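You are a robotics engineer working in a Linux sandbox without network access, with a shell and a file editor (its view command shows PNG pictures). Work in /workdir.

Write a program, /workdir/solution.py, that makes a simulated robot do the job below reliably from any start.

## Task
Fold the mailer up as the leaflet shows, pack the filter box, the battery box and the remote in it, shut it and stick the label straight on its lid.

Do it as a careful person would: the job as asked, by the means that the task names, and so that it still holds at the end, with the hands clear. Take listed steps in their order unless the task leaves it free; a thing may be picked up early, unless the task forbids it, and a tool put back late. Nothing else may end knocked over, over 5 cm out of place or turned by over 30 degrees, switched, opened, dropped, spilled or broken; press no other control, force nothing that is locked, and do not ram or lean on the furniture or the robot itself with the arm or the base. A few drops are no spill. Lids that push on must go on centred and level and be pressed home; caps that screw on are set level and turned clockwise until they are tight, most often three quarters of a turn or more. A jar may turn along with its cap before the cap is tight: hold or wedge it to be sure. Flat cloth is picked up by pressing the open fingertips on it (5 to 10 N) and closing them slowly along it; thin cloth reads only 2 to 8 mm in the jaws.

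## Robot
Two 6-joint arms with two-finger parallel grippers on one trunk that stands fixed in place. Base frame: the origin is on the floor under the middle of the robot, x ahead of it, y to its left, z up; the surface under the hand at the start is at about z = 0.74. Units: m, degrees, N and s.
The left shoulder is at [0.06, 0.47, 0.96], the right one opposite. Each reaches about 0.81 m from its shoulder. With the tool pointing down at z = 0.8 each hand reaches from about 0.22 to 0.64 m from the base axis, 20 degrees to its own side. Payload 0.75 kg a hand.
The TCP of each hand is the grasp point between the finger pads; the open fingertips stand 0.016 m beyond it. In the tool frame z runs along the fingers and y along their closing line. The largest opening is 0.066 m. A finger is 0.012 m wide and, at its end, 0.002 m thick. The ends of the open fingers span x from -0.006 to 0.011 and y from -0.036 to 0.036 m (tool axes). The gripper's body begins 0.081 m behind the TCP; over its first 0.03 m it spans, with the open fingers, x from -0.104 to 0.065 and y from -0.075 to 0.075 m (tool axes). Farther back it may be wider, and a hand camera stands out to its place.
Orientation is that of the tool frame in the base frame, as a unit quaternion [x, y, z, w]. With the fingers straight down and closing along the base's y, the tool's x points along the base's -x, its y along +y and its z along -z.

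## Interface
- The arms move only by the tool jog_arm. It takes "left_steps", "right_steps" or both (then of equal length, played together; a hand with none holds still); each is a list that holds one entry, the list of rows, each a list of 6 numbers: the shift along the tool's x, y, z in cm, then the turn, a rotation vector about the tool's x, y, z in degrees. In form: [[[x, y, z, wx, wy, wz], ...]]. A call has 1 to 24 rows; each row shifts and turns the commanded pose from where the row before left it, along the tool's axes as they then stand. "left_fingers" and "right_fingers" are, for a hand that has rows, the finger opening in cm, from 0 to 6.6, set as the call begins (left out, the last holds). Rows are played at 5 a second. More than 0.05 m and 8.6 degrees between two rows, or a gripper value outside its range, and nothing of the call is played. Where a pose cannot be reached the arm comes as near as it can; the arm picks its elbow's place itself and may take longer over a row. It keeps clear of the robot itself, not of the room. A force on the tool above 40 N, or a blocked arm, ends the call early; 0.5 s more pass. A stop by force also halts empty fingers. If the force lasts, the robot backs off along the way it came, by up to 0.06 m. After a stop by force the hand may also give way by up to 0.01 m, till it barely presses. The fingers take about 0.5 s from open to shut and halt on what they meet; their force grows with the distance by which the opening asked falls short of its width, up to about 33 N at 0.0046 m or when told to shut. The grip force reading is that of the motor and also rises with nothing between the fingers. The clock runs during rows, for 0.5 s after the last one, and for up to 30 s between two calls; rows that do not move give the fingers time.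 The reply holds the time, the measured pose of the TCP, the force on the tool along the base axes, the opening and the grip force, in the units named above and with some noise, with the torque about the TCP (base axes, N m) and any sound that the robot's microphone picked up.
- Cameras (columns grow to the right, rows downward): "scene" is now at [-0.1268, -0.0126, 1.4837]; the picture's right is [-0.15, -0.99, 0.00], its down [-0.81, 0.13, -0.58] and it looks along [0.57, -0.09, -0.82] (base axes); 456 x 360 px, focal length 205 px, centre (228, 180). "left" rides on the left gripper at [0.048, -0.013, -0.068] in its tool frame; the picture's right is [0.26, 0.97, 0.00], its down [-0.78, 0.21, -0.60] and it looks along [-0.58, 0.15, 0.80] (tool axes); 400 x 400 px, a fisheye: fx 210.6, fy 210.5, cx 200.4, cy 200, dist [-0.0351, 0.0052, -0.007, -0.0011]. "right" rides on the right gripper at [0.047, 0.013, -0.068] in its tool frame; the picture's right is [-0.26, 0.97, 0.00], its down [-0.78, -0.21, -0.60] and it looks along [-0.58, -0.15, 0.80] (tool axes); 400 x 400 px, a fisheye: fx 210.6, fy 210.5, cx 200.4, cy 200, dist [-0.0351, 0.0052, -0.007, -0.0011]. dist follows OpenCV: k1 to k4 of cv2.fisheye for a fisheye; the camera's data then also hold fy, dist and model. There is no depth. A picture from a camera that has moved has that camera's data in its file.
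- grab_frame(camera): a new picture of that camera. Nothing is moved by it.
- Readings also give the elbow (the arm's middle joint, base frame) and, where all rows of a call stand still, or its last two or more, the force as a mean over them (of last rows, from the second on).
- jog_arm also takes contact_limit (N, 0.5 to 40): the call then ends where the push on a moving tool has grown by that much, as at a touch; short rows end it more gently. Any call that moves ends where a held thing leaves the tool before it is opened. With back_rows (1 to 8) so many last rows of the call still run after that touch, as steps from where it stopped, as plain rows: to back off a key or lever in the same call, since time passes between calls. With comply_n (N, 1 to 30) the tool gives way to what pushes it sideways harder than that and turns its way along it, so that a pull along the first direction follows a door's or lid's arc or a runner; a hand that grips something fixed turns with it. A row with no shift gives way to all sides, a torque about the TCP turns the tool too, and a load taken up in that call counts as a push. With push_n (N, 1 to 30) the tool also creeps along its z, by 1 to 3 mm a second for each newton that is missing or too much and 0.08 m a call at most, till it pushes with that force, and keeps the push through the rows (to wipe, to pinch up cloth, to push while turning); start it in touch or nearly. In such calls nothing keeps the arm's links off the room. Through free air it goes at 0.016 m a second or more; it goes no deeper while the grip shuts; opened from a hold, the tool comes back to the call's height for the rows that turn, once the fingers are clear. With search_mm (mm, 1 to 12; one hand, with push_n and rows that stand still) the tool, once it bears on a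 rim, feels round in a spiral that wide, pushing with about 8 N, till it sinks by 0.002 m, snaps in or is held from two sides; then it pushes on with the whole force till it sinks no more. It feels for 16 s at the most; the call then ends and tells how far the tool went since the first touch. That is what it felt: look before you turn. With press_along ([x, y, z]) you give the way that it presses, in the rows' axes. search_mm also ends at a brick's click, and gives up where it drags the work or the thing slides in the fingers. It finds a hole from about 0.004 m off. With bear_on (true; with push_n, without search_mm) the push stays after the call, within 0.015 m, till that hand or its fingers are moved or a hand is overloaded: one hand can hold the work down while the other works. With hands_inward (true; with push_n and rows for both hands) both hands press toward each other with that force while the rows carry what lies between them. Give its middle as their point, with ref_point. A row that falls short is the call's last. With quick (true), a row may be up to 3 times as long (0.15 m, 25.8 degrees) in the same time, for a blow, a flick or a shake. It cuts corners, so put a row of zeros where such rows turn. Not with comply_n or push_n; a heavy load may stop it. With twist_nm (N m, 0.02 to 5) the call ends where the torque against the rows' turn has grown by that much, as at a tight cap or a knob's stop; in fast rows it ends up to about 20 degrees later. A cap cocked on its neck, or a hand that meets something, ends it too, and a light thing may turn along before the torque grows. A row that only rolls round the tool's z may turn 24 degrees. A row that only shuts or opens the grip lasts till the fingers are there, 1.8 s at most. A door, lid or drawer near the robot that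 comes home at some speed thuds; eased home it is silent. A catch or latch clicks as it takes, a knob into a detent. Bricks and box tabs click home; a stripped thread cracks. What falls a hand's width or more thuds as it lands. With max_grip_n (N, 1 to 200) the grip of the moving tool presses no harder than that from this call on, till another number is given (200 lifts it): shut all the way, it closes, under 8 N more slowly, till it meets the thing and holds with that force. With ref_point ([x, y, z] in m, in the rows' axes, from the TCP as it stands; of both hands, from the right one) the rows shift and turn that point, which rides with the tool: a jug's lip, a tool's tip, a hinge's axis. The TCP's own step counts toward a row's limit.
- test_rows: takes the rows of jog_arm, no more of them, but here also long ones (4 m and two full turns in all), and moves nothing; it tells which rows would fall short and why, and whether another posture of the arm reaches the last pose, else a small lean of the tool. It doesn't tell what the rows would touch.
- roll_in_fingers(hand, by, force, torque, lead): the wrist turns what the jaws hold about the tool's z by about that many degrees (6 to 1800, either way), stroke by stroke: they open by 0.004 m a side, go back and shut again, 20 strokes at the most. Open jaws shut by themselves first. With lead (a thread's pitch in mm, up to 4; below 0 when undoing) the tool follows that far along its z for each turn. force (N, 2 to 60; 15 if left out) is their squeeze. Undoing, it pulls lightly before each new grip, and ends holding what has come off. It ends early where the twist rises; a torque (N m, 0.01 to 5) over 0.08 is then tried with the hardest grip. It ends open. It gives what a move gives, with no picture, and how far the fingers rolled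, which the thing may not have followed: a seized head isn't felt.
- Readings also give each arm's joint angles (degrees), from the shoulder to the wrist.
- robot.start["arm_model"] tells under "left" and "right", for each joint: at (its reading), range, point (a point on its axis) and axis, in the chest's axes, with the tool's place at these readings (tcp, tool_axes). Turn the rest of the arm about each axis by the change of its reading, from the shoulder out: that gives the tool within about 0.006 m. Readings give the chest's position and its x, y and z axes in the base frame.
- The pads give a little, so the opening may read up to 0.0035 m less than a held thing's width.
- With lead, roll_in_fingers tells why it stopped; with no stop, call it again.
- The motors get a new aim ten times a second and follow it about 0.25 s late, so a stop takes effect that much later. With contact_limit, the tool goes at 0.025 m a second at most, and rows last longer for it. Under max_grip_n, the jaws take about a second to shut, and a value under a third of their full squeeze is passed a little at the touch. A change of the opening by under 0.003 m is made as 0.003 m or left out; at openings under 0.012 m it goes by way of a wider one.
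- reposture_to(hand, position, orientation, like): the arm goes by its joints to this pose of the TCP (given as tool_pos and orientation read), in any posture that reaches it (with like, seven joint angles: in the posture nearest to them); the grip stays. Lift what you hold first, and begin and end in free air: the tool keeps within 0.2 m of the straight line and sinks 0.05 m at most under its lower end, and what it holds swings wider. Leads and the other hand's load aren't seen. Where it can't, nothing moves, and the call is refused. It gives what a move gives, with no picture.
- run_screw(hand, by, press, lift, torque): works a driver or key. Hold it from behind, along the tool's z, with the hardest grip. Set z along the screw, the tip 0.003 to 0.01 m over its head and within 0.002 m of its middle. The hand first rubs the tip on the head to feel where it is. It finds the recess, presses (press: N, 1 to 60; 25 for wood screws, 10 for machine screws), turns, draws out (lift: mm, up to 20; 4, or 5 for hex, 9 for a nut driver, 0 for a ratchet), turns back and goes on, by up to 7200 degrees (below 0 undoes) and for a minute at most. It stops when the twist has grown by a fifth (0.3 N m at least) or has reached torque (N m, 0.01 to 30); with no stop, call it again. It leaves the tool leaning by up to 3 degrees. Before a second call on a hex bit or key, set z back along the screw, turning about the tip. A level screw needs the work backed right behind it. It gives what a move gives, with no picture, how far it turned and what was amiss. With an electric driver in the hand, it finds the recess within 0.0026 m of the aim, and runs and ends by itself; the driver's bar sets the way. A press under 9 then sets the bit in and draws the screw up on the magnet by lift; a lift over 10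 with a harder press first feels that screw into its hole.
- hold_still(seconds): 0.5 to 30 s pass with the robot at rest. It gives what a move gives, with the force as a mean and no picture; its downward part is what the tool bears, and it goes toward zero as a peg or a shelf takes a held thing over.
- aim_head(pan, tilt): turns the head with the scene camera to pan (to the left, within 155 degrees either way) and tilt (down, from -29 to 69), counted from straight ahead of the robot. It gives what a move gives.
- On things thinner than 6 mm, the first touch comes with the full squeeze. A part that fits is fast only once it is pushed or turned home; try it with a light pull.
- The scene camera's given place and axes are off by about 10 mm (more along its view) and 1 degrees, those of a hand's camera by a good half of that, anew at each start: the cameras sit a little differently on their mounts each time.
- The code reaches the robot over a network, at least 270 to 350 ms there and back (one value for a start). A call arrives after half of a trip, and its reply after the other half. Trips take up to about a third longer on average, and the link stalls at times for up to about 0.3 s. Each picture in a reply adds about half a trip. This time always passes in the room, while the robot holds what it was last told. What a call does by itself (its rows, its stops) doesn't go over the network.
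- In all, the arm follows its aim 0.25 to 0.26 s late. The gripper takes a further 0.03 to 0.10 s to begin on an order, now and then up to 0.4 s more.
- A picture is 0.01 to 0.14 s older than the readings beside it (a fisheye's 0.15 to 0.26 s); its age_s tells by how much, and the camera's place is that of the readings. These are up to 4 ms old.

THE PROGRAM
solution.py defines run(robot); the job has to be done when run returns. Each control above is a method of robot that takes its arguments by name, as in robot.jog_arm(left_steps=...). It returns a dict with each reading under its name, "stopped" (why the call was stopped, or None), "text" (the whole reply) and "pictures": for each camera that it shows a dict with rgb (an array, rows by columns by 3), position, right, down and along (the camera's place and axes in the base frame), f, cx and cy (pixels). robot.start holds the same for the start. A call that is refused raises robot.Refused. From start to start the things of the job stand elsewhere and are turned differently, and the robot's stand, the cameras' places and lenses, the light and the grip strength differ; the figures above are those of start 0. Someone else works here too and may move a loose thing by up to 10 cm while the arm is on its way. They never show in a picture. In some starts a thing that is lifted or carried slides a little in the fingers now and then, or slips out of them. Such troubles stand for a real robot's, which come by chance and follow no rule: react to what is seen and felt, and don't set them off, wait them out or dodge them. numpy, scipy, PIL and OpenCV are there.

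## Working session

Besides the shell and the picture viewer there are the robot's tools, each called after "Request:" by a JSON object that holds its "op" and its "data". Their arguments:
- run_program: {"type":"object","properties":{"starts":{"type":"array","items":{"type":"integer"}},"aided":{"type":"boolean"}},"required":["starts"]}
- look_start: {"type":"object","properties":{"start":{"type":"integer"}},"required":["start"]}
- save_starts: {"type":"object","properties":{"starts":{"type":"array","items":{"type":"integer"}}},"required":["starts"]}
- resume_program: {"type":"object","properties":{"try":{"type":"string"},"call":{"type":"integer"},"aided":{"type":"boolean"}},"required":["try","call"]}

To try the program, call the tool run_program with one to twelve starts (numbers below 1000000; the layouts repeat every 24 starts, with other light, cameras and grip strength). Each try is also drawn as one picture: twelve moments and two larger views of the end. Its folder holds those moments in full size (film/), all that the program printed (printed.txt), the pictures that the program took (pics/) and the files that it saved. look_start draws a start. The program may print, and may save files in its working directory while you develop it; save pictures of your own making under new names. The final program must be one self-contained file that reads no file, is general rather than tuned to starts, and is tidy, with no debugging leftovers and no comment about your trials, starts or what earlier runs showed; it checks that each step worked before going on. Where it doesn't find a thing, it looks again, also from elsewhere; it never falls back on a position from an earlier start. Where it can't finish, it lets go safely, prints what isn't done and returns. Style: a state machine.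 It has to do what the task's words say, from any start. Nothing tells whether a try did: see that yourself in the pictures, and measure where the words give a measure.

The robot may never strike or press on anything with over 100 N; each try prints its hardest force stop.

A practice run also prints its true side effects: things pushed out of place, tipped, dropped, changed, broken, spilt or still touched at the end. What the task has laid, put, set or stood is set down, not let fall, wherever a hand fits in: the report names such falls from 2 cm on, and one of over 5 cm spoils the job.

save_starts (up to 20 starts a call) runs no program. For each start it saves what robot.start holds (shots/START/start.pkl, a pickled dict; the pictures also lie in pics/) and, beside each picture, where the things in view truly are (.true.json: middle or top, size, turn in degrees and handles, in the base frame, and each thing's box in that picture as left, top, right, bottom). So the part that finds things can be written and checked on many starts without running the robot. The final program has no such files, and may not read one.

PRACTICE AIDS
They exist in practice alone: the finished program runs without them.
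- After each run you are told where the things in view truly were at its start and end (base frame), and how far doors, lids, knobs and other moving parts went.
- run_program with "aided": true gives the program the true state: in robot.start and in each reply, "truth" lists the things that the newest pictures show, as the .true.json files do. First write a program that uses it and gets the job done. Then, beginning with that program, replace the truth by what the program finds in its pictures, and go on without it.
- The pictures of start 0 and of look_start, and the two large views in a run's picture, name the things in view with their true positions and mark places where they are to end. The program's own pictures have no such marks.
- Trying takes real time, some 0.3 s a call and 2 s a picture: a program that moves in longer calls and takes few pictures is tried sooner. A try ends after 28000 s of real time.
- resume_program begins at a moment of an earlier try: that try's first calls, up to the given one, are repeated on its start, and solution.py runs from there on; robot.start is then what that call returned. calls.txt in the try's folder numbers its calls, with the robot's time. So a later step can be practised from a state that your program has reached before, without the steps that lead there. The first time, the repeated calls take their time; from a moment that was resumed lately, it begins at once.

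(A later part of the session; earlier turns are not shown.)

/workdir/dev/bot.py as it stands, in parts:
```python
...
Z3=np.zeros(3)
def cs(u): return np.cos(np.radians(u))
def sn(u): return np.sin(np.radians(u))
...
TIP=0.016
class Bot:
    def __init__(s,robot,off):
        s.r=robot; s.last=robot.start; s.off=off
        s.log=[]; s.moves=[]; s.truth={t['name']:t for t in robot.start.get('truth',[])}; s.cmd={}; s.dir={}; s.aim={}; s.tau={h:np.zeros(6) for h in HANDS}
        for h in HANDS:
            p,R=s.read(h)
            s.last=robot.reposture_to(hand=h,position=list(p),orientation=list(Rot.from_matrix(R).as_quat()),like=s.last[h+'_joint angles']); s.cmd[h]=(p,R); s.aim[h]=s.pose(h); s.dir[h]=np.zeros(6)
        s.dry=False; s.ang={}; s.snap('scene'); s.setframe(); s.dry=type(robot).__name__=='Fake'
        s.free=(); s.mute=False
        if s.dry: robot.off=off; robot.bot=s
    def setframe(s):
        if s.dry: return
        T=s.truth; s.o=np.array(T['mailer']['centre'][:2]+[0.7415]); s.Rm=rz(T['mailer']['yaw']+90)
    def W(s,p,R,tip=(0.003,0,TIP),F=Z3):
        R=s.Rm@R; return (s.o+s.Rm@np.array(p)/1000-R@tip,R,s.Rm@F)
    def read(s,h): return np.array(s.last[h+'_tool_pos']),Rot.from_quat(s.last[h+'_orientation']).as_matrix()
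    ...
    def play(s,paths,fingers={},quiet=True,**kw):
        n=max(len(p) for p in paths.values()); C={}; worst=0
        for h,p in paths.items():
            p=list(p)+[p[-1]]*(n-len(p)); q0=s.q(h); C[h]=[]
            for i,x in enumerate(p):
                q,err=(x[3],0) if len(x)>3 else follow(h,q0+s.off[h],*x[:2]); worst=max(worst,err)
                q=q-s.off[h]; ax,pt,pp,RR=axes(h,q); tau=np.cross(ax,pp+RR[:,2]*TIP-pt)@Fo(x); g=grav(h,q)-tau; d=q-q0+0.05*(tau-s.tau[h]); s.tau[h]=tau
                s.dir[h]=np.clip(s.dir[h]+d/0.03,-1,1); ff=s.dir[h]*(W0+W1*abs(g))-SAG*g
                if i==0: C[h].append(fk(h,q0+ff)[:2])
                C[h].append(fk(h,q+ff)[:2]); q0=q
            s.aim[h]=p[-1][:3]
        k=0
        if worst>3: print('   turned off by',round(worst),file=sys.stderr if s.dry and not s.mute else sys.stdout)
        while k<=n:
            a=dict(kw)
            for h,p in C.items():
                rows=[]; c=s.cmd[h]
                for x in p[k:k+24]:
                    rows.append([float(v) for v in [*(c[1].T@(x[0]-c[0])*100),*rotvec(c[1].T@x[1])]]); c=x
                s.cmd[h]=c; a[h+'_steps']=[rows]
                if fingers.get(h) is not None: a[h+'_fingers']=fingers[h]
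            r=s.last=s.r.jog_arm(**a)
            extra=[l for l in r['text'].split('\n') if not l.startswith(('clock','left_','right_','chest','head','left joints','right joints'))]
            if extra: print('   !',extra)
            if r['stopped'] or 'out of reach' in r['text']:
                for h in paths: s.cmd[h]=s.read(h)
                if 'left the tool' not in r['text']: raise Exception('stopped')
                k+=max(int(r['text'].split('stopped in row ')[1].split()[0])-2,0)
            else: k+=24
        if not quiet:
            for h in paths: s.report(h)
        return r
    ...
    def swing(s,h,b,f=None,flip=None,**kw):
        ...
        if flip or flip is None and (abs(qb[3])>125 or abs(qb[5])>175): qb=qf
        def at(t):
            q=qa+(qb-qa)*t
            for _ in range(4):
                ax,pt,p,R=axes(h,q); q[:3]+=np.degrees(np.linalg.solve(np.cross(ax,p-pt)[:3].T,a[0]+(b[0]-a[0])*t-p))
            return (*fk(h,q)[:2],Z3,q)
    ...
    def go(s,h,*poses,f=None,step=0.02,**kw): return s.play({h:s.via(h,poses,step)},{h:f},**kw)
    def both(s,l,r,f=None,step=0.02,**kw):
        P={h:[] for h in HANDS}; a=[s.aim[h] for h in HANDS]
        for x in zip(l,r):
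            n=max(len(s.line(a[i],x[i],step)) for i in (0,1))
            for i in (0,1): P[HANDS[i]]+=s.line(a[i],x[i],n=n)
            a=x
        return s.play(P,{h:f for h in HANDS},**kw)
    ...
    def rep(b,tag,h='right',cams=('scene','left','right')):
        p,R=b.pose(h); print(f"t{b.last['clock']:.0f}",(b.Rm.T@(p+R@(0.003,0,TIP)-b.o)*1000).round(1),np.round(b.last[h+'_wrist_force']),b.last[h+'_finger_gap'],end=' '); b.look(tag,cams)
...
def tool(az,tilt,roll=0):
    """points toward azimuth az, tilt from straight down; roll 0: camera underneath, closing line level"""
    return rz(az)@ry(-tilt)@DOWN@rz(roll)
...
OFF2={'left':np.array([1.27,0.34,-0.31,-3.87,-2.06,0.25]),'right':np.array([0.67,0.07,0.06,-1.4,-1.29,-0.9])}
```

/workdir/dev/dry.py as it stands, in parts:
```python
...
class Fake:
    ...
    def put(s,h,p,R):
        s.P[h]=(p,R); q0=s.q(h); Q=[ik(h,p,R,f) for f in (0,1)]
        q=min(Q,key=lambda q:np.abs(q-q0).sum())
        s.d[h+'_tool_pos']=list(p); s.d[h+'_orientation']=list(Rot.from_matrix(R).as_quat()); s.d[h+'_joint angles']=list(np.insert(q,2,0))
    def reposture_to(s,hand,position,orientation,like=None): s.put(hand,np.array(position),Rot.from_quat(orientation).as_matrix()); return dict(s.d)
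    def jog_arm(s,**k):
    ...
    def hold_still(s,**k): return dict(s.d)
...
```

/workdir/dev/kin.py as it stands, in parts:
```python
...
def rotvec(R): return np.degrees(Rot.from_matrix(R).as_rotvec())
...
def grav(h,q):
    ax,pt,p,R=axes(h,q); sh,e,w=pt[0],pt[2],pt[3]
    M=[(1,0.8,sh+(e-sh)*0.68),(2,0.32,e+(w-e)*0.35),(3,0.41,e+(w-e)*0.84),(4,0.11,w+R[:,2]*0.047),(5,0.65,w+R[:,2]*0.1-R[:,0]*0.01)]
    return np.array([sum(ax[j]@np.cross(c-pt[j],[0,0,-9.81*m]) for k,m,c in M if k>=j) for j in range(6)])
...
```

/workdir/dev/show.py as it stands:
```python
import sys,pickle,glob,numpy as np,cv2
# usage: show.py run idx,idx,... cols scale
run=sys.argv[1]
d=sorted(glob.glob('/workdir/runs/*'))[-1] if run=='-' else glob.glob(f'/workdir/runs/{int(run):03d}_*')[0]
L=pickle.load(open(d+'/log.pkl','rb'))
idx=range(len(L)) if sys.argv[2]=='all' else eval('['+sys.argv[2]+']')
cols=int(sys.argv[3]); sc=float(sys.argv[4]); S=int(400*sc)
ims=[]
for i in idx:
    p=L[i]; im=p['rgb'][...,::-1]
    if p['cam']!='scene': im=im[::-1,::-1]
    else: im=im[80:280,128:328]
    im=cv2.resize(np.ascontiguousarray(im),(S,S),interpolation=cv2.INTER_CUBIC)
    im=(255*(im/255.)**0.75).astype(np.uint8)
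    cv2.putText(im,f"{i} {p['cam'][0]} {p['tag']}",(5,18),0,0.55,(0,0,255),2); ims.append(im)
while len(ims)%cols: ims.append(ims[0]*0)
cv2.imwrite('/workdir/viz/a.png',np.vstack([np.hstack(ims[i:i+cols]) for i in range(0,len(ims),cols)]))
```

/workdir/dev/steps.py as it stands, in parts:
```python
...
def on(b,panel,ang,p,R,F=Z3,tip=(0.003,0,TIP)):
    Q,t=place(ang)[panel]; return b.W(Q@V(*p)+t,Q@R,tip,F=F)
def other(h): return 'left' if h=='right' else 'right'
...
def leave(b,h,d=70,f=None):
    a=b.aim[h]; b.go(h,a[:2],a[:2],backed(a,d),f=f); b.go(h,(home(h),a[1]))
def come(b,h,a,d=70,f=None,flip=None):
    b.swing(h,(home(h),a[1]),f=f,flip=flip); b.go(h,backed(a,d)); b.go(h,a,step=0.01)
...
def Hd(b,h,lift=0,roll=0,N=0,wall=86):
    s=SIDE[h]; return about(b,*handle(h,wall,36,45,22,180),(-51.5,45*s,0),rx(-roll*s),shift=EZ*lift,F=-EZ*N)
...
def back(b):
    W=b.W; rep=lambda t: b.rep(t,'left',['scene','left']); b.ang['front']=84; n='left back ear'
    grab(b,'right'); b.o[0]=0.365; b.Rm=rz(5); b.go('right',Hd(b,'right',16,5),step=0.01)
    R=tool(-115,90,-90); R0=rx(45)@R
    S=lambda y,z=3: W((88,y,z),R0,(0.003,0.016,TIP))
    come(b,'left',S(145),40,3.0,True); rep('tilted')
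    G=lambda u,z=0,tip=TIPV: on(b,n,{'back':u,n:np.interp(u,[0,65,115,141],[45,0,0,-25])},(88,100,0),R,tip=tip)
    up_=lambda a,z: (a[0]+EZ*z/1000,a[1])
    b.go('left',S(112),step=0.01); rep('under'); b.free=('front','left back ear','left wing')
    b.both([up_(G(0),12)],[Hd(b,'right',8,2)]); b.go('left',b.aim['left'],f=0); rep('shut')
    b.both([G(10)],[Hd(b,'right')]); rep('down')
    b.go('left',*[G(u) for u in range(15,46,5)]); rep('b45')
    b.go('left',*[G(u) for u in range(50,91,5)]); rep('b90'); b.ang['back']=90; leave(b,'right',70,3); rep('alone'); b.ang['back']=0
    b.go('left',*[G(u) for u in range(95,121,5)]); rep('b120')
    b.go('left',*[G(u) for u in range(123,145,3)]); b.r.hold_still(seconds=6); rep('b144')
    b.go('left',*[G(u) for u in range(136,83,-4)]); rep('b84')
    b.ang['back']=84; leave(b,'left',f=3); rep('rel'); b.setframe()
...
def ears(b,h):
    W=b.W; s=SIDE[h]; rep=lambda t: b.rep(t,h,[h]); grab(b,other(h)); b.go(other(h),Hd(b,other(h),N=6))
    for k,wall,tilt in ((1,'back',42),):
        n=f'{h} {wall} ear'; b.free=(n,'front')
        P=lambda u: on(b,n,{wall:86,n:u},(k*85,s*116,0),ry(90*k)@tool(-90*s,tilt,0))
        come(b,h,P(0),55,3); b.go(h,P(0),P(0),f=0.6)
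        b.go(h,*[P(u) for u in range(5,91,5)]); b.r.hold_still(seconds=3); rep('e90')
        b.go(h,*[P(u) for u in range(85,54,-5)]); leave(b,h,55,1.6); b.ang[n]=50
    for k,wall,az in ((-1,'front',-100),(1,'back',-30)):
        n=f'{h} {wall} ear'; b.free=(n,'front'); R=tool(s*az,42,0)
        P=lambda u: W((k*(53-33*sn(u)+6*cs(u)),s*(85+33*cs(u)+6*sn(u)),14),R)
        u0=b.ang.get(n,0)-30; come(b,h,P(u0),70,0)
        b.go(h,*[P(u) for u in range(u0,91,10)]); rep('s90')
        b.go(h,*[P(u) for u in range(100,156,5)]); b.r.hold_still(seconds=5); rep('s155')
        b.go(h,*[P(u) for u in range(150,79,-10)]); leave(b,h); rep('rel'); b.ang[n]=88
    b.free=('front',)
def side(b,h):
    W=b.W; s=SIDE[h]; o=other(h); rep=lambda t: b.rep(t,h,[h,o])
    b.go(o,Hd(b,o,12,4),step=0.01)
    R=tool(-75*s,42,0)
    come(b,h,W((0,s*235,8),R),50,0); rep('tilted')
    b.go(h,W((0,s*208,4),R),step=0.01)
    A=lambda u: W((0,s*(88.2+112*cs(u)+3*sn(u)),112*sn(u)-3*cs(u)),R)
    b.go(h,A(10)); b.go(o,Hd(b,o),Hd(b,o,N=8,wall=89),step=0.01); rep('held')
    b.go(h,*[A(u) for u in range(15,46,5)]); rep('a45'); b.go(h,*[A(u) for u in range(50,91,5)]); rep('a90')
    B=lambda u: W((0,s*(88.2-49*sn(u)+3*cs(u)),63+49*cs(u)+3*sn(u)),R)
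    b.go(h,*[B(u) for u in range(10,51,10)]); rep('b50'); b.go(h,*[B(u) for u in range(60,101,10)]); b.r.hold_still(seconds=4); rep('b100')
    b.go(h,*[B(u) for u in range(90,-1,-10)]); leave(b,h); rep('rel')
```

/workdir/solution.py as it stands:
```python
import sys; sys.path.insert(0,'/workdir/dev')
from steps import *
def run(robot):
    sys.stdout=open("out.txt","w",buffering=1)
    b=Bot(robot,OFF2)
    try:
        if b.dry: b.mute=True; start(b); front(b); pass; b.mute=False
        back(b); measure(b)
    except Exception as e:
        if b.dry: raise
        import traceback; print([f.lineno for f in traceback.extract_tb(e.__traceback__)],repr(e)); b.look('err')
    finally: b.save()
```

Request:
{"op": "resume_program", "data": {"try": "021_start2", "call": 69, "aided": true}}

```text
start 2: the program ran to its end; ended at 388 s after 124 calls; force stops 0; side effects: spares mailer front is still touched; picture: runs/030_start2/film.png
truly, at the start (base frame, m): mailer middle [0.347, 0.01, 0.741], turned -69.0 degrees; filter box middle [0.444, 0.343, 0.756], turned 108.0 degrees; mailer inside top [0.351, 0.011, 0.743], turned -69.0 degrees; battery box middle [0.368, 0.319, 0.756], turned 115.0 degrees; remote middle [0.518, 0.367, 0.756], turned 102.0 degrees; label middle [0.389, -0.322, 0.815], turned -76.0 degrees; order board middle [0.449, 0.345, 0.744], turned 108.0 degrees; mailer left lid wing middle [0.465, 0.162, 0.741], turned to 0.0 degrees (shut 90.0, open 0.0); mailer left back ear middle [0.385, 0.139, 0.741], turned to 0.0 degrees (shut 90.0, open 0.0); mailer front wall middle [0.27, -0.02, 0.741], turned to 0.0 degrees (shut 90.0, open 0.0); mailer left inner wall middle [0.28, 0.186, 0.741], turned to -0.0 degrees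 (shut 90.0, open 0.0); mailer left front ear middle [0.233, 0.081, 0.741], turned to -0.0 degrees (shut 90.0, open 0.0); mailer left wall top middle [0.292, 0.154, 0.741], turned to -0.0 degrees (shut 90.0, open 0.0); mailer right front ear middle [0.309, -0.12, 0.741], turned to -0.0 degrees (shut 90.0, open 0.0); mailer left outer wall middle [0.304, 0.122, 0.741], turned to -0.0 degrees (shut 90.0, open 0.0); mailer right outer wall middle [0.39, -0.102, 0.741], turned to -0.0 degrees (shut 90.0, open 0.0)
truly, at the end (base frame, m): mailer middle [0.369, -0.016, 0.742], turned -89.0 degrees; filter box middle [0.444, 0.343, 0.756], turned 108.0 degrees; mailer inside top [0.373, -0.016, 0.743], turned -89.0 degrees; battery box middle [0.368, 0.319, 0.756], turned 115.0 degrees; label middle [0.389, -0.322, 0.815], turned -76.0 degrees; mailer right front ear middle [0.317, -0.125, 0.771], turned to -1.0 degrees (shut 90.0, open 0.0); mailer front wall middle [0.315, -0.017, 0.773], turned to 86.2 degrees (shut 90.0, open 0.0); mailer right outer wall middle [0.371, -0.136, 0.742], turned to 0.8 degrees (shut 90.0, open 0.0); mailer right inner wall middle [0.373, -0.205, 0.743], turned to 0.0 degrees (shut 90.0, open 0.0); mailer right back ear middle [0.452, -0.122, 0.742], turned to 0.8 degrees (shut 90.0, open 0.0); mailer left front ear middle [0.333, 0.079, 0.773], turned to 60.4 degrees (shut 90.0, open 0.0); mailer back wall middle [0.452, -0.014, 0.742], turned to -0.0 degrees (shut 90.0, open 0.0); mailer left inner wall middle [0.364, 0.173, 0.742], turned to -0.0 degrees (shut 90.0, open 0.0); mailer left outer wall middle [0.366, 0.104, 0.742], turned to 0.3 degrees (shut 90.0, open 0.0); mailer left wall top middle [0.365, 0.139, 0.742], turned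 to 0.0 degrees (shut 90.0, open 0.0); mailer left back ear middle [0.448, 0.093, 0.742], turned to 0.1 degrees (shut 90.0, open 0.0)
truly, parts that move: mailer left lid wing turns from 90 (shut) to 0 (open) degrees: 0 at the start, 0 to 0.5 on the way, 0.5 at the end; mailer left back ear turns from 90 (shut) to 0 (open) degrees: 0 at the start, 0 to 0.9 on the way, 0.1 at the end; mailer front wall turns from 90 (shut) to 0 (open) degrees: 0 at the start, 0 to 86.7 on the way, 86.2 at the end; mailer left inner wall turns from 90 (shut) to 0 (open) degrees: -0 at the start, -0 to -0 on the way, -0 at the end; mailer left front ear turns from 90 (shut) to 0 (open) degrees: -0 at the start, -3.9 to 130.4 on the way, 60.4 at the end; mailer left wall top turns from 90 (shut) to 0 (open) degrees: -0 at the start, -0 to -0 on the way, 0 at the end; mailer right front ear turns from 90 (shut) to 0 (open) degrees: -0 at the start, -1.1 to -0 on the way, -1 at the end; mailer left outer wall turns from 90 (shut) to 0 (open) degrees: -0 at the start, -0 to 0.6 on the way, 0.3 at the end
```

```bash
cd /workdir && dev/o
```

```text
t167 [ 86.2 135.3  12.2] [-13.   6.   7.] 0.0299 1 tilted [0.362, -0.024, 0.745] -87.0 2 fw=85 lfe=-1 rfe=-1
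t169 [ 92.9 107.5  12.5] [-12.  14.   8.] 0.0304 3 under [0.366, -0.028, 0.745] -90.0 2 bw=1 fw=85 lbe=1 rfe=-1
   turned off by 3
   turned off by 3
t173 [86.4 94.8 20.9] [-1.  0. -9.] 0.0 5 shut [0.369, -0.022, 0.742] -88.0 0 fw=86 low=1 rfe=-1
t175 [85.5 98.1 13.8] [ 16.  -7. -10.] 0.0 7 down [0.37, -0.018, 0.742] -88.0 0 fw=86 rfe=-1
t180 [74.4 99.8 27.5] [ 3. -1.  4.] 0.0 9 b45 [0.37, -0.017, 0.742] -88.0 0 fw=86 lfe=-1 rfe=-1
t185 [ 50.4 100.1  35.2] [ 10.  -4. -12.] 0.0 11 b90 [0.37, -0.017, 0.742] -88.0 0 fw=86 lfe=-1 rfe=-1
t190 [ 49.9 100.   35.8] [  7.  -2. -10.] 0.0 13 alone [0.37, -0.017, 0.742] -88.0 0 fw=84 lfe=-1 rfe=-1
t194 [ 34.6 101.6  30.4] [-4.  1. -9.] 0.0 15 b120 [0.37, -0.017, 0.742] -88.0 0 fw=84 lfe=-1 rfe=-1
t198 [25.3 98.6 24.4] [  8.  -5. -12.] 0.0 17 b144 [0.37, -0.017, 0.742] -88.0 0 fw=84 lfe=-1 rfe=-1
t211 [ 53.9 100.9  35.3] [-10.   3.   7.] 0.0 19 b84 [0.37, -0.017, 0.742] -88.0 0 fw=84 lfe=-1 rfe=-1
t216 [-14.4 245.3 147.6] [ 9. -3. -9.] 0.0299 21 rel [0.37, -0.017, 0.742] -88.0 0 lfe=-1 rfe=-1
5 [-0.29, -0.27, -0.01] [-8.1, 11.5, 0.8] 0.03 [ 0.8 -0.4 -0.2] [-0.06  0.16  0.11]
10 [-0.42, -0.15, 0.06] [-9.0, 11.1, 0.7] 0.11 [ 0.9 -0.1 -0.3] [-0.09  0.1   0.07]
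20 [-0.38, -0.18, 0.06] [-9.1, 12.1, 1.3] 0.08 [ 0.4 -1.1 -0. ] [-0.13 -0.01  0.25]
30 [-0.33, -0.2, 0.09] [-7.9, 10.7, -0.2] 0.07 [-0.3 -0.3  0.5] [-0.14 -0.05  0.08]
45 [-0.32, -0.21, 0.03] [-9.0, 11.4, 1.1] 0.05 [-0.2 -0.9 -0.1] [-0.27 -0.21  0.08]
60 [-0.39, -0.2, 0.05] [-9.5, 11.9, 0.7] 0.03 [-0.  -1.2 -0. ] [-0.22  0.07  0.09]
60 [0.11, 0.17, -0.04] [10.2, -14.1, -3.3] 0.05 [-0.5  1.8 -1. ] [0.31 0.12 0.02]
90 [-0.4, -0.17, 0.05] [-8.8, 14.4, 1.3] 0.04 [-0.9 -0.8  0.2] [-0.16 -0.03  0.25]
120 [-0.36, -0.16, 0.03] [-9.1, 14.5, 0.2] 0.04 [-0.5 -0.5 -0.6] [-0.25 -0.11  0.06]
120 [-0.31, -0.15, 0.03] [-5.7, 7.3, 1.1] 0.05 [ 0.9  0.2 -0.7] [-0.22 -0.09 -0.05]
110 [0.42, 0.16, -0.05] [7.8, -13.7, -3.1] -0.06 [ 0.3  1.1 -0.3] [0.22 0.17 0.03]
90 [0.35, 0.19, -0.08] [11.0, -15.7, -3.9] -0.05 [-0.2  1.6 -0.6] [0.09 0.02 0.1 ]
70 [0.03, 0.06, 0.0] [9.5, -14.9, -4.6] -0.01 [-0.9  0.5 -1. ] [0.03 0.02 0.12]
50 [0.35, 0.24, -0.04] [10.0, -16.0, -4.4] -0.09 [-1.1  1.9 -0.7] [ 0.03  0.17 -0.14]
23 m [0.37, -0.017, 0.741] -90.0 0 fw=87 lfe=-1 rfe=-1
   ! ['stopped in row 3 (left hand): the held thing left the tool; the commanded pose is now the measured one']
5 [0.41, 0.21, -0.02] [1.0, -1.5, 3.5] 0.01 [ 1.5 -1.1  2.5] [-0.26 -0.27 -0.02]
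10 [-0.08, -0.09, -0.04] [-6.4, 9.1, 1.8] 0.0 [ 2.9 -2.7  5.2] [-0.57 -0.34  0.16]
20 [-0.15, -0.14, 0.03] [-7.5, 10.0, 1.4] 0.07 [ 2.2 -2.9  6.3] [-0.84 -0.44  0.21]
30 [-0.39, -0.16, 0.08] [-9.6, 13.2, 2.9] 0.09 [ 2.7 -3.6  7.7] [-0.69 -0.43  0.29]
45 [-0.26, -0.26, 0.01] [-10.2, 14.7, 2.6] 0.02 [ 3.2 -2.4  7.7] [-0.82 -0.32  0.23]
60 [-0.26, -0.27, -0.03] [-10.0, 13.7, 3.1] 0.02 [ 2.8 -2.6  8. ] [-0.64 -0.54  0.23]
60 [0.06, 0.07, 0.01] [0.7, 1.1, 3.0] 0.02 [ 0.5 -1.   4.6] [-0.47 -0.41 -0.11]
90 [0.11, 0.0, -0.06] [-9.5, 16.0, 1.9] -0.05 [ 1.5 -1.1  6.3] [-0.36 -0.15 -0.11]
120 [-0.25, -0.25, 0.01] [-8.1, 17.0, 2.6] 0.0 [ 3.9 -1.8  9.2] [-0.66 -0.76 -0.11]
120 [-0.08, -0.16, -0.04] [-1.5, 3.5, 3.4] -0.08 [ 2.2 -1.1  6.7] [-0.58 -0.56 -0.14]
110 [0.43, 0.22, -0.06] [11.4, -14.4, -6.4] -0.06 [ 1.8 -0.4  6.7] [-0.79 -0.41  0.13]
90 [0.32, 0.19, -0.03] [9.7, -15.1, -6.8] -0.02 [ 3.  -1.3  7.7] [-0.7  -0.65  0.13]
70 [0.33, 0.29, 0.02] [10.7, -14.8, -5.6] -0.02 [ 3.2 -3.   7.6] [-0.82 -0.71 -0.02]
50 [0.32, 0.28, 0.01] [10.1, -15.3, -5.2] 0.04 [ 3.5 -2.2  7.5] [-0.8  -0.8  -0.14]
24 m [0.369, -0.016, 0.742] -89.0 0 fw=86 lfe=56 rbe=1 rfe=-1 row=1
193 387.6 s jog_arm
```

```bash
cd /workdir && python - <<'E'
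import sys,pickle; sys.path.insert(0,'dev')
from bot import *
L=pickle.load(open('runs/030_start2/log.pkl','rb'))
for i in (1,3,5,7,23,24):
    s=L[i]['state']; q=np.delete(s['right_joint angles'],2); p,R=fk('right',q+OFF2['right'])[:2]
    print(i,q,(p+R@TIPV)*1000,s['right_wrist_force'],s['right_finger_gap'],s['right_finger_force'])
E
python dev/show.py - "2,4,24" 3 1
```

```text
1 [ 49.4  25.6 111.7  40.9  26.8 101.8] [313.133 -72.442 793.017] [4.3, 4.8, -5.1] 0.0023 32.5
3 [ 49.3  25.6 111.7  40.9  26.8 102.5] [313.863 -72.882 793.02 ] [2.9, 2.1, -4.8] 0.0026 32.7
5 [ 50.1  27.2 109.   33.8  27.9 109.3] [317.906 -69.136 787.649] [-6.1, -10.7, 5.8] 0.0023 32.7
7 [ 50.8  27.7 107.6  29.6  28.3 114. ] [320.224 -65.75  787.536] [-9.0, -14.1, 14.5] 0.0023 32.6
23 [ 51.6  29.5 107.   27.   27.5 118.9] [318.716 -65.313 774.757] [-1.0, -0.8, 2.1] 0.0017 33.0
24 [ 51.6  29.5 107.   27.1  27.6 117.7] [318.25  -65.359 774.714] [0.3, -0.5, 0.3] 0.0017 32.9
```

View /workdir/viz/a.png

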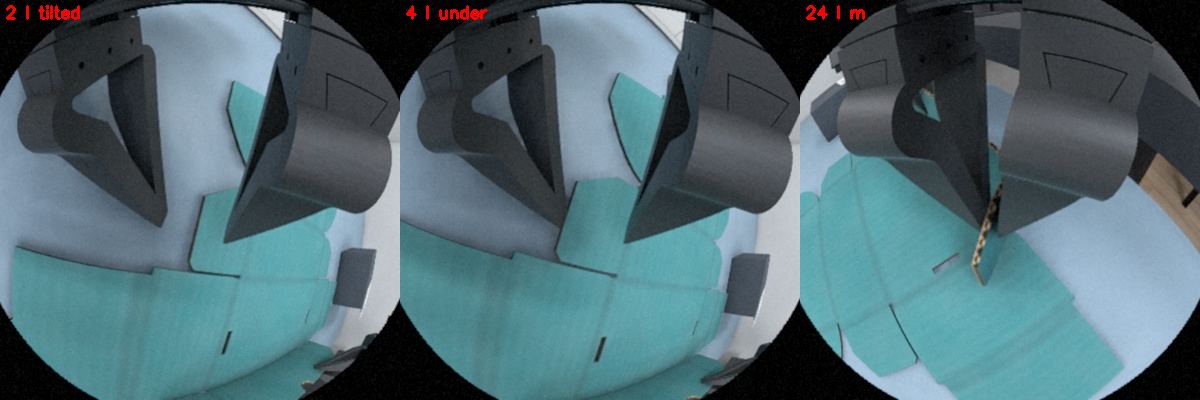

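```bash
cd /workdir
python - <<'E'
s=open('dev/bot.py').read()
s=s.replace("                for h in paths: s.cmd[h]=s.read(h)\n","                for h in paths: s.sync(h)\n")
s=s.replace("    def setframe(s):","""    def sync(s,h):
        q=s.q(h); p,R=fk(h,q-SAG*grav(h,q))[:2]
        s.last=s.r.reposture_to(hand=h,position=list(p),orientation=list(Rot.from_matrix(R).as_quat()),like=s.last[h+'_joint angles']); s.cmd[h]=(p,R)
    def setframe(s):""")
s=s.replace("""            p,R=s.read(h)
            s.last=robot.reposture_to(hand=h,position=list(p),orientation=list(Rot.from_matrix(R).as_quat()),like=s.last[h+'_joint angles']); s.cmd[h]=(p,R); s.aim[h]""","            s.sync(h); s.aim[h]")
open('dev/bot.py','w').write(s)
s=open('dev/steps.py').read()
s=s.replace("Hd(b,'right',16,5)","Hd(b,'right',24,6)").replace("Hd(b,o,12,4)","Hd(b,o,20,5)")
open('dev/steps.py','w').write(s)
E
dev/mk pass "back(b); ears(b,'left'); side(b,'left')"
```

```text
[62, 48] {'l-sing': (-11, '')}
[69, 46] {'l:back': (7, 'f+')}
[8, 88] {'l:left wing': (6, 'f-')}
[8, 89] {'l:left wing': (-1, 'f+'), 'l-sing': (-12, ''), 'l-jump': (-31, 'q5=-7')}
[90, 46] {'l-sing': (-4, '')}
[94, 48] {'l-sing': (-11, '')}
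[8, 95] {'l:left wing': (-4, 'rail')}
[8, 96] {'l:left wing': (-7, 'rail'), 'l:left back ear': (6, 'f+')}
[97, 46] {'l:left wing': (-3, 'rail')}
[8, 96] {'l:tuck': (7, 'brk')}
[8, 109] {'l:left wing': (3, 'rail')}
[8, 110] {'l:left wing': (6, 'rail')}
dry ok   turned off by 4
   turned off by 4
   turned off by 4
```

Request:
{"op": "resume_program", "data": {"try": "021_start2", "call": 69, "aided": true}}

```text
start 2: the program ran to its end; ended at 372 s after 120 calls; force stops 0; side effects: spares mailer front is still touched; picture: runs/031_start2/film.png
truly, at the start (base frame, m): mailer middle [0.347, 0.01, 0.741], turned -69.0 degrees; filter box middle [0.444, 0.343, 0.756], turned 108.0 degrees; mailer inside top [0.351, 0.011, 0.743], turned -69.0 degrees; battery box middle [0.368, 0.319, 0.756], turned 115.0 degrees; remote middle [0.518, 0.367, 0.756], turned 102.0 degrees; label middle [0.389, -0.322, 0.815], turned -76.0 degrees; order board middle [0.449, 0.345, 0.744], turned 108.0 degrees; mailer left lid wing middle [0.465, 0.162, 0.741], turned to 0.0 degrees (shut 90.0, open 0.0); mailer left back ear middle [0.385, 0.139, 0.741], turned to 0.0 degrees (shut 90.0, open 0.0); mailer front wall middle [0.27, -0.02, 0.741], turned to 0.0 degrees (shut 90.0, open 0.0); mailer left inner wall middle [0.28, 0.186, 0.741], turned to -0.0 degrees (shut 90.0, open 0.0); mailer left front ear middle [0.233, 0.081, 0.741], turned to -0.0 degrees (shut 90.0, open 0.0); mailer left wall top middle [0.292, 0.154, 0.741], turned to -0.0 degrees (shut 90.0, open 0.0); mailer right front ear middle [0.309, -0.12, 0.741], turned to -0.0 degrees (shut 90.0, open 0.0); mailer left outer wall middle [0.304, 0.122, 0.741], turned to -0.0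 degrees (shut 90.0, open 0.0); mailer right outer wall middle [0.39, -0.102, 0.741], turned to -0.0 degrees (shut 90.0, open 0.0)
truly, at the end (base frame, m): mailer middle [0.365, -0.023, 0.741], turned -90.0 degrees; filter box middle [0.444, 0.343, 0.756], turned 108.0 degrees; mailer inside top [0.369, -0.023, 0.743], turned -90.0 degrees; battery box middle [0.368, 0.319, 0.756], turned 115.0 degrees; remote middle [0.518, 0.367, 0.756], turned 102.0 degrees; label middle [0.389, -0.322, 0.815], turned -76.0 degrees; mailer right front ear middle [0.313, -0.131, 0.772], turned to -1.0 degrees (shut 90.0, open 0.0); mailer front wall middle [0.313, -0.023, 0.773], turned to 90.0 degrees (shut 90.0, open 0.0); mailer right outer wall middle [0.365, -0.143, 0.742], turned to 0.3 degrees (shut 90.0, open 0.0); mailer left front ear middle [0.336, 0.06, 0.772], turned to 95.0 degrees (shut 90.0, open 0.0); mailer right inner wall middle [0.365, -0.212, 0.742], turned to -0.0 degrees (shut 90.0, open 0.0); mailer right back ear middle [0.446, -0.131, 0.742], turned to 0.3 degrees (shut 90.0, open 0.0); mailer back wall middle [0.448, -0.023, 0.741], turned to -0.0 degrees (shut 90.0, open 0.0); mailer left inner wall middle [0.365, 0.096, 0.825], turned to 1.5 degrees (shut 90.0, open 0.0); mailer left outer wall middle [0.365, 0.086, 0.765], turned to 49.2 degrees (shut 90.0, open 0.0); mailer left wall top middle [0.365, 0.105, 0.793], turned to 54.7 degrees (shut 90.0, open 0.0)
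truly, parts that move: mailer left lid wing turns from 90 (shut) to 0 (open) degrees: 0 at the start, 0 to 1.2 on the way, 1.2 at the end; mailer left back ear turns from 90 (shut) to 0 (open) degrees: 0 at the start, -7.1 to 78.8 on the way, 34.8 at the end; mailer front wall turns from 90 (shut) to 0 (open) degrees: 0 at the start, 0 to 90 on the way, 90 at the end; mailer left inner wall turns from 90 (shut) to 0 (open) degrees: -0 at the start, -0 to 13.4 on the way, 1.5 at the end; mailer left front ear turns from 90 (shut) to 0 (open) degrees: -0 at the start, -1.1 to 163.7 on the way, 95 at the end; mailer left wall top turns from 90 (shut) to 0 (open) degrees: -0 at the start, -0 to 95.1 on the way, 54.7 at the end; mailer right front ear turns from 90 (shut) to 0 (open) degrees: -0 at the start, -1.1 to -0 on the way, -1 at the end; mailer left outer wall turns from 90 (shut) to 0 (open) degrees: -0 at the start, -0.1 to 90.6 on the way, 49.2 at the end
```

```bash
cd /workdir && dev/o
```

```text
t168 [ 90.8 139.8  11.9] [-12.  10.   8.] 0.0296 1 tilted [0.362, -0.021, 0.768] -87.0 7 fw=82 lbe=-7 rfe=-1
t171 [105.5 117.2  11.7] [-8. 18.  6.] 0.029 3 under [0.364, -0.031, 0.767] -94.0 3 fw=90 lbe=-3 rfe=-1
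   turned off by 3
   turned off by 3
t174 [86.7 95.7 21.5] [ 2.  1. -8.] 0.0 5 shut [0.365, -0.023, 0.746] -88.0 2 bw=1 fw=85 lbe=63 llw=1 low=1 rfe=-1
t177 [85.7 98.4 13.7] [16. -7. -9.] 0.0 7 down [0.366, -0.021, 0.743] -88.0 1 fw=87 lbe=58 llw=1 low=1 rfe=-1
t181 [ 74.1 100.8  26.2] [ 3. -1.  4.] 0.0 9 b45 [0.366, -0.02, 0.742] -88.0 1 fw=87 lbe=63 lfe=-1 llw=1 low=1 rfe=-1
t186 [49.8 99.8 34.1] [ 10.  -4. -12.] 0.0 11 b90 [0.366, -0.02, 0.742] -88.0 0 fw=87 lbe=37 lfe=-1 llw=1 low=1 rfe=-1
t192 [ 49.3 100.1  35.7] [ 5. -2. -9.] 0.0 13 alone [0.366, -0.02, 0.742] -88.0 0 fw=84 lbe=37 lfe=-1 llw=1 low=1 rfe=-1
t196 [ 33.6 101.7  30. ] [ -4.   1. -11.] 0.0 15 b120 [0.366, -0.02, 0.742] -88.0 0 fw=84 lbe=37 lfe=-1 llw=1 low=1 rfe=-1
t200 [24.6 98.7 24.6] [  8.  -4. -12.] 0.0 17 b144 [0.366, -0.02, 0.742] -88.0 0 fw=84 lbe=37 lfe=-1 llw=1 low=1 rfe=-1
t212 [ 53.6 100.8  34.7] [-10.   3.   6.] 0.0 19 b84 [0.366, -0.02, 0.742] -88.0 0 fw=84 lbe=37 lfe=-1 llw=1 low=1 rfe=-1
t218 [-14.9 246.  147.1] [10. -3. -9.] 0.0299 21 rel [0.366, -0.02, 0.742] -88.0 0 lfe=-1 low=1 rfe=-1
   turned off by 3
t250 [21.2 84.8 34.3] [-6. 13.  4.] 0.0061 23 e90 [0.363, -0.022, 0.742] -90.0 0 fw=87 lbe=35 lfe=-1 rfe=-1
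t275 [-21.   93.   11.7] [-8. 11.  6.] 0.0 24 s90 [0.364, -0.023, 0.742] -91.0 0 fw=87 lbe=35 lfe=84 rfe=-1
t279 [-26.9  62.8  11.6] [ 5.  5. -2.] 0.0 25 s155 [0.361, -0.022, 0.742] -89.0 0 fw=86 lbe=35 lfe=164 rfe=-1
t292 [-29.6 253.2 142.9] [10. -6. -6.] 0.0 26 rel [0.362, -0.022, 0.742] -89.0 0 fw=87 lfe=96 rfe=-1
t308 [18.4 91.5 12.8] [-6.  9.  6.] 0.0 27 s90 [0.362, -0.022, 0.742] -89.0 0 fw=87 lbe=35 lfe=96 rfe=-1
t311 [33.6 59.  12.9] [-6. 10.  6.] 0.0 28 s155 [0.362, -0.022, 0.742] -89.0 0 fw=87 lbe=35 lfe=139 rfe=-1
t325 [-21.9 256.1 140.3] [  8. -10.  -5.] 0.0 29 rel [0.362, -0.022, 0.742] -89.0 0 fw=87 lfe=96 rfe=-1
t339 [ -1.7 234.6   8.5] [-7.  5.  7.] 0.0 30 tilted [0.364, -0.023, 0.765] -90.0 6 fw=83 lbe=35 lfe=96 llw=1 rfe=-1
t345 [ -0.6 199.9  15.6] [-2.  4. -9.] 0.0 32 held [0.364, -0.024, 0.742] -90.0 0 fw=90 lbe=35 lfe=96 liw=9 low=15 lwt=10 rfe=-1
t349 [ -2.1 170.4  74.4] [  1.   3. -11.] 0.0 34 a45 [0.364, -0.024, 0.742] -90.0 0 fw=90 lbe=35 lfe=96 liw=8 llw=1 low=41 lwt=9 rfe=-1
t352 [ -1.7  91.9 110.3] [-8. 10.  4.] 0.0 36 a90 [0.365, -0.024, 0.742] -90.0 0 fw=90 lbe=35 lfe=96 liw=6 llw=1 low=85 lwt=7 rfe=-1
t355 [-0.8 53.7 96. ] [-8. 11.  6.] 0.0 38 b50 [0.365, -0.024, 0.741] -90.0 0 fw=90 lbe=35 lfe=96 liw=13 llw=1 low=91 lwt=35 rfe=-1
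t358 [-0.2 38.1 59. ] [-1.  4.  6.] 0.0 40 b100 [0.365, -0.024, 0.741] -90.0 0 fw=90 lbe=35 lfe=96 liw=12 low=87 lwt=95 rfe=-1
t371 [-28.8 252.6 143.2] [11. -6. -6.] 0.0 42 rel [0.365, -0.023, 0.741] -90.0 0 fw=90 lfe=95 liw=2 low=49 lwt=55 rfe=-1
189 372.1 s grab_frame
```

```bash
cd /workdir
python - <<'E'
s=open('dev/steps.py').read()
i=s.index("    S=lambda y,z=3"); j=s.index("    b.both([G(10)]")
s=s[:i]+'''    S=lambda y: W((88,y,38),R0)
    come(b,'left',S(165),30,6.6,True); rep('tilted')
    G=lambda u,z=0,tip=TIPV: on(b,n,{'back':u,n:np.interp(u,[0,65,115,141],[45,0,0,-25])},(88,100,0),R,tip=tip)
    b.go('left',S(96),step=0.01); rep('under'); b.free=('front','left back ear','left wing')
    b.go('left',*[S(96)]*3,f=0); rep('shut'); assert b.dry or b.last['left_finger_gap']>0.001
'''+s[j:]
s=s.replace("b.go(h,*[B(u) for u in range(90,-1,-10)]); leave(b,h); rep('rel')","leave(b,h); rep('rel')")
open('dev/steps.py','w').write(s)
E
dev/mk pass "back(b); ears(b,'left'); side(b,'left')" >/dev/null
```

```text
   turned off by 4
   turned off by 4
   turned off by 4
```

Request:
{"op": "resume_program", "data": {"try": "021_start2", "call": 69, "aided": true}}

```text
start 2: the program ran to its end; ended at 248 s after 62 calls; force stops 0; side effects: spares mailer front is still touched; picture: runs/032_start2/film.png
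truly, at the start (base frame, m): mailer middle [0.347, 0.01, 0.741], turned -69.0 degrees; filter box middle [0.444, 0.343, 0.756], turned 108.0 degrees; mailer inside top [0.351, 0.011, 0.743], turned -69.0 degrees; battery box middle [0.368, 0.319, 0.756], turned 115.0 degrees; remote middle [0.518, 0.367, 0.756], turned 102.0 degrees; label middle [0.389, -0.322, 0.815], turned -76.0 degrees; order board middle [0.449, 0.345, 0.744], turned 108.0 degrees; mailer left lid wing middle [0.465, 0.162, 0.741], turned to 0.0 degrees (shut 90.0, open 0.0); mailer left back ear middle [0.385, 0.139, 0.741], turned to 0.0 degrees (shut 90.0, open 0.0); mailer front wall middle [0.27, -0.02, 0.741], turned to 0.0 degrees (shut 90.0, open 0.0); mailer left inner wall middle [0.28, 0.186, 0.741], turned to -0.0 degrees (shut 90.0, open 0.0); mailer left front ear middle [0.233, 0.081, 0.741], turned to -0.0 degrees (shut 90.0, open 0.0); mailer left wall top middle [0.292, 0.154, 0.741], turned to -0.0 degrees (shut 90.0, open 0.0); mailer right front ear middle [0.309, -0.12, 0.741], turned to -0.0 degrees (shut 90.0, open 0.0); mailer left outer wall middle [0.304, 0.122, 0.741], turned to -0.0 degrees (shut 90.0, open 0.0); mailer right outer wall middle [0.39, -0.102, 0.741], turned to -0.0 degrees (shut 90.0, open 0.0)
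truly, at the end (base frame, m): mailer middle [0.36, -0.027, 0.742], turned -89.0 degrees; filter box middle [0.444, 0.343, 0.756], turned 108.0 degrees; mailer inside top [0.364, -0.027, 0.743], turned -89.0 degrees; battery box middle [0.368, 0.319, 0.756], turned 115.0 degrees; label middle [0.389, -0.322, 0.815], turned -76.0 degrees; mailer left back ear middle [0.407, 0.08, 0.772], turned to 19.4 degrees (shut 90.0, open 0.0); mailer right front ear middle [0.308, -0.135, 0.771], turned to -1.0 degrees (shut 90.0, open 0.0); mailer front wall middle [0.307, -0.028, 0.773], turned to 87.2 degrees (shut 90.0, open 0.0); mailer left outer wall middle [0.358, 0.093, 0.742], turned to 0.1 degrees (shut 90.0, open 0.0); mailer left lid wing middle [0.429, 0.074, 0.853], turned to 0.1 degrees (shut 90.0, open 0.0); mailer left wall top middle [0.357, 0.128, 0.742], turned to -0.0 degrees (shut 90.0, open 0.0); mailer left front ear middle [0.305, 0.08, 0.771], turned to -1.0 degrees (shut 90.0, open 0.0); mailer right outer wall middle [0.362, -0.147, 0.742], turned to 0.1 degrees (shut 90.0, open 0.0); mailer left inner wall middle [0.356, 0.162, 0.742], turned to -0.0 degrees (shut 90.0, open 0.0); mailer right wall top middle [0.363, -0.182, 0.742], turned to 0.3 degrees (shut 90.0, open 0.0); mailer right back ear middle [0.419, -0.133, 0.771], turned to -1.2 degrees (shut 90.0, open 0.0)
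truly, parts that move: mailer left lid wing turns from 90 (shut) to 0 (open) degrees: 0 at the start, 0 to 0.1 on the way, 0.1 at the end; mailer left back ear turns from 90 (shut) to 0 (open) degrees: 0 at the start, -24.2 to 37.3 on the way, 19.4 at the end; mailer front wall turns from 90 (shut) to 0 (open) degrees: 0 at the start, 0 to 93 on the way, 87.2 at the end; mailer left inner wall turns from 90 (shut) to 0 (open) degrees: -0 at the start, -0 to -0 on the way, -0 at the end; mailer left front ear turns from 90 (shut) to 0 (open) degrees: -0 at the start, -1.1 to -0 on the way, -1 at the end; mailer left wall top turns from 90 (shut) to 0 (open) degrees: -0 at the start, -0 to -0 on the way, -0 at the end; mailer right front ear turns from 90 (shut) to 0 (open) degrees: -0 at the start, -1.1 to -0 on the way, -1 at the end; mailer left outer wall turns from 90 (shut) to 0 (open) degrees: -0 at the start, -0 to 0.4 on the way, 0.1 at the end
```

```bash
cd /workdir && dev/o
```

```text
t167 [ 87.1 165.9  36.5] [ 3. -1.  5.] 0.0655 1 tilted [0.362, -0.02, 0.768] -87.0 7 fw=82 rfe=-1
   turned off by 4
t170 [86.4 96.  36.2] [-12.   8.   5.] 0.0655 3 under [0.362, -0.02, 0.769] -87.0 7 fw=82 rfe=-1
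   turned off by 4
t172 [87.5 94.  37.4] [-1. -2. -2.] 0.002 5 shut [0.363, -0.02, 0.767] -87.0 9 bw=6 fw=79 lbe=34 rfe=-1 row=1
t175 [86.1 95.7 16.2] [16. -9. -4.] 0.002 7 down [0.363, -0.019, 0.744] -87.0 1 bw=5 fw=88 lbe=37 rfe=-1 row=1
t180 [77.2 98.4 32.2] [ 3. -4.  7.] 0.002 9 b45 [0.362, -0.019, 0.747] -87.0 6 bw=36 fw=92 lbe=15 rfe=-1 row=1
t185 [ 56.8 101.3  38.3] [12. -2. -9.] 0.002 11 b90 [0.361, -0.019, 0.747] -86.0 6 bw=84 fw=93 lbe=2 lfe=-1 rfe=-1 row=1
t190 [52.5 99.7 38.4] [ 7. -2. -8.] 0.0017 13 alone [0.358, -0.021, 0.747] -86.0 6 bw=84 fw=84 lbe=1 lfe=-1 rlw=1
t194 [ 34.6 100.2  32.1] [-3.  0. -9.] 0.002 15 b120 [0.354, -0.022, 0.746] -85.0 4 bw=116 fw=84 lbe=-5 lfe=-1 rlw=1
t198 [27.4 96.8 31. ] [ 8. -5. -9.] 0.002 17 b144 [0.351, -0.023, 0.746] -86.0 5 bw=139 fw=84 lbe=-24 lfe=-1 rlw=1
t211 [ 54.5 100.8  34.7] [-9.  3.  7.] 0.0017 19 b84 [0.36, -0.021, 0.745] -84.0 4 bw=81 fw=84 lbe=-1 lfe=-1
t216 [-13.2 246.2 145.9] [ 10.  -3. -10.] 0.0299 21 rel [0.36, -0.022, 0.742] -85.0 0 lfe=-1 rbe=-1 rfe=-1 rlw=1
   turned off by 5
   ! ["left hand out of reach, approached as far as the arm can: row 15 (row 15: the arm can't take that pose from this posture; short by 0.02 m and 7.0 degrees)"]
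[8, 88, 91, 62] Exception('stopped')
23 err [0.36, -0.027, 0.742] -89.0 0 bw=80 fw=87 lbe=19 lfe=-1 rbe=-1 rfe=-1
131 247.8 s grab_frame
```

```bash
cd /workdir
python - <<'E'
s=open('dev/steps.py').read()
s=s.replace("((1,'back',42),)","((1,'back',60),)").replace("range(5,91,5)]); b.r.hold_still(seconds=3)","range(5,61,5)]); b.r.hold_still(seconds=3)").replace("range(85,54,-5)]); leave(b,h,55,1.6); b.ang[n]=50","range(55,34,-5)]); leave(b,h,55,1.6); b.ang[n]=35")
s=s.replace("come(b,h,P(0),55,3); b.go(h,P(0),P(0),f=0.6)","come(b,h,P(0),55,3,True); b.go(h,P(0),P(0),f=0)")
s=s.replace("(1,'back',-30)","(1,'back',-60)").replace("R=tool(s*az,42,0)","R=tool(s*az,48+6*k,0)").replace("6*sn(u)),14),R)","6*sn(u)),16),R)").replace("come(b,h,P(u0),70,0)","come(b,h,P(u0),70,0,k>0)")
s=s.replace("R=tool(-75*s,42,0)","R=tool(-80*s,42,0)")
s+='''def roll(b,h):
    W=b.W; s=SIDE[h]; o=other(h); rep=lambda t: b.rep(t,h,[h,o]); b.free=('front','ear')
    R=tool(0,18,180); sg=-s*np.sign(R[1,1]); P=lambda y,z,g=66,F=Z3: W((0,s*y,z),R,(0.003,sg*g/2000,TIP),F=F)
    come(b,h,P(125,110),50,6.6)
    b.go(h,P(110,105),P(70,100),P(50,85),step=0.01); rep('r0')
    B=lambda u: P(81.4-46*cs(u)-2*sn(u),63-46*sn(u)+2*cs(u))
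    b.go(h,*[B(u) for u in range(-20,1,10)]); rep('r0')
    for top in (30,60,80): b.go(h,*[B(u) for u in range(top-20,top+1,5)]); rep(f'r{top}')
    b.go(h,P(60,22)); b.go(h,P(52,22),P(52,22),f=2.0); rep('g20')
    for g in (1.2,0.8,0): b.go(h,P(52,22),P(52,22),f=g,max_grip_n=20); rep(f'g{g}')
    b.go(h,P(52,22),f=3,max_grip_n=200); leave(b,h); rep('rel')
'''
open('dev/steps.py','w').write(s)
s=open('dev/bot.py').read()
s=s.replace("        def at(t):\n","""        if qa[4]*qb[4]<0:
            q=qb-s.off[h]; p,R=fk(h,q)[:2]; s.last=s.r.reposture_to(hand=h,position=list(p),orientation=list(Rot.from_matrix(R).as_quat()),like=list(np.insert(q,2,0))); s.cmd[h]=(p,R)
            return s.play({h:[b]},{h:f})
        def at(t):
""")
open('dev/bot.py','w').write(s)
s=open('dev/dry.py').read()
s=s.replace("like=None): s.put(","like=None): s.d[hand+'_joint angles']=like; s.put(")
open('dev/dry.py','w').write(s)
E
dev/mk "back(b)" "b.ang.update(front=84,back=82); ears(b,'left'); side(b,'left'); roll(b,'left')"; grep ' 21[5-9]\.' runs/032_start2/calls.txt
```

```text
['dry.py:45', 'solution.py:7', 'steps.py:66', 'bot.py:101', 'bot.py:57', 'dry.py:27'] AssertionError([-0.5041378449814724, -1.0493400264316988, -1.2667797810948787, 4.036164071013343, -5.538480426507746, 7.25787728802748])
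114 216.5 s jog_arm
115 216.8 s grab_frame
116 217.2 s grab_frame
117 219.0 s jog_arm
```

```bash
cd /workdir && python - <<'E'
s=open('dev/bot.py').read()
s=s.replace("C[h].append(fk(h,q0+ff)[:2])","C[h].append(q0+ff)").replace("C[h].append(fk(h,q+ff)[:2])","C[h].append(q+ff)")
s=s.replace("        k=0\n","""        m=np.max([[max(abs(u-v).max()/10,np.linalg.norm(rotvec(fk(h,u)[1].T@fk(h,v)[1]))/7) for u,v in zip(c,c[1:])] for h,c in C.items()],0).astype(int)+1
        C={h:[fk(h,q)[:2] for q in [c[0]]+[q for u,v,j in zip(c,c[1:],m) for q in np.linspace(u,v,j+1)[1:]]] for h,c in C.items()}; n=m.sum()
        k=0
""",1)
open('dev/bot.py','w').write(s)
E
dev/mk "back(b)" "b.ang.update(front=84,back=82); ears(b,'left'); side(b,'left'); roll(b,'left')"
```

```text
[8, 94] {'l:left wing': (-1, 'rail')}
[8, 95] {'l:left wing': (-3, 'rail')}
[8, 96] {'l:left wing': (-4, 'rail')}
[96, 46] {'l:left wing': (1, 'rail')}
[8, 96] {'l:left wing': (7, 'rail')}
[8, 108] {'l:left wing': (3, 'rail')}
dry ok
```

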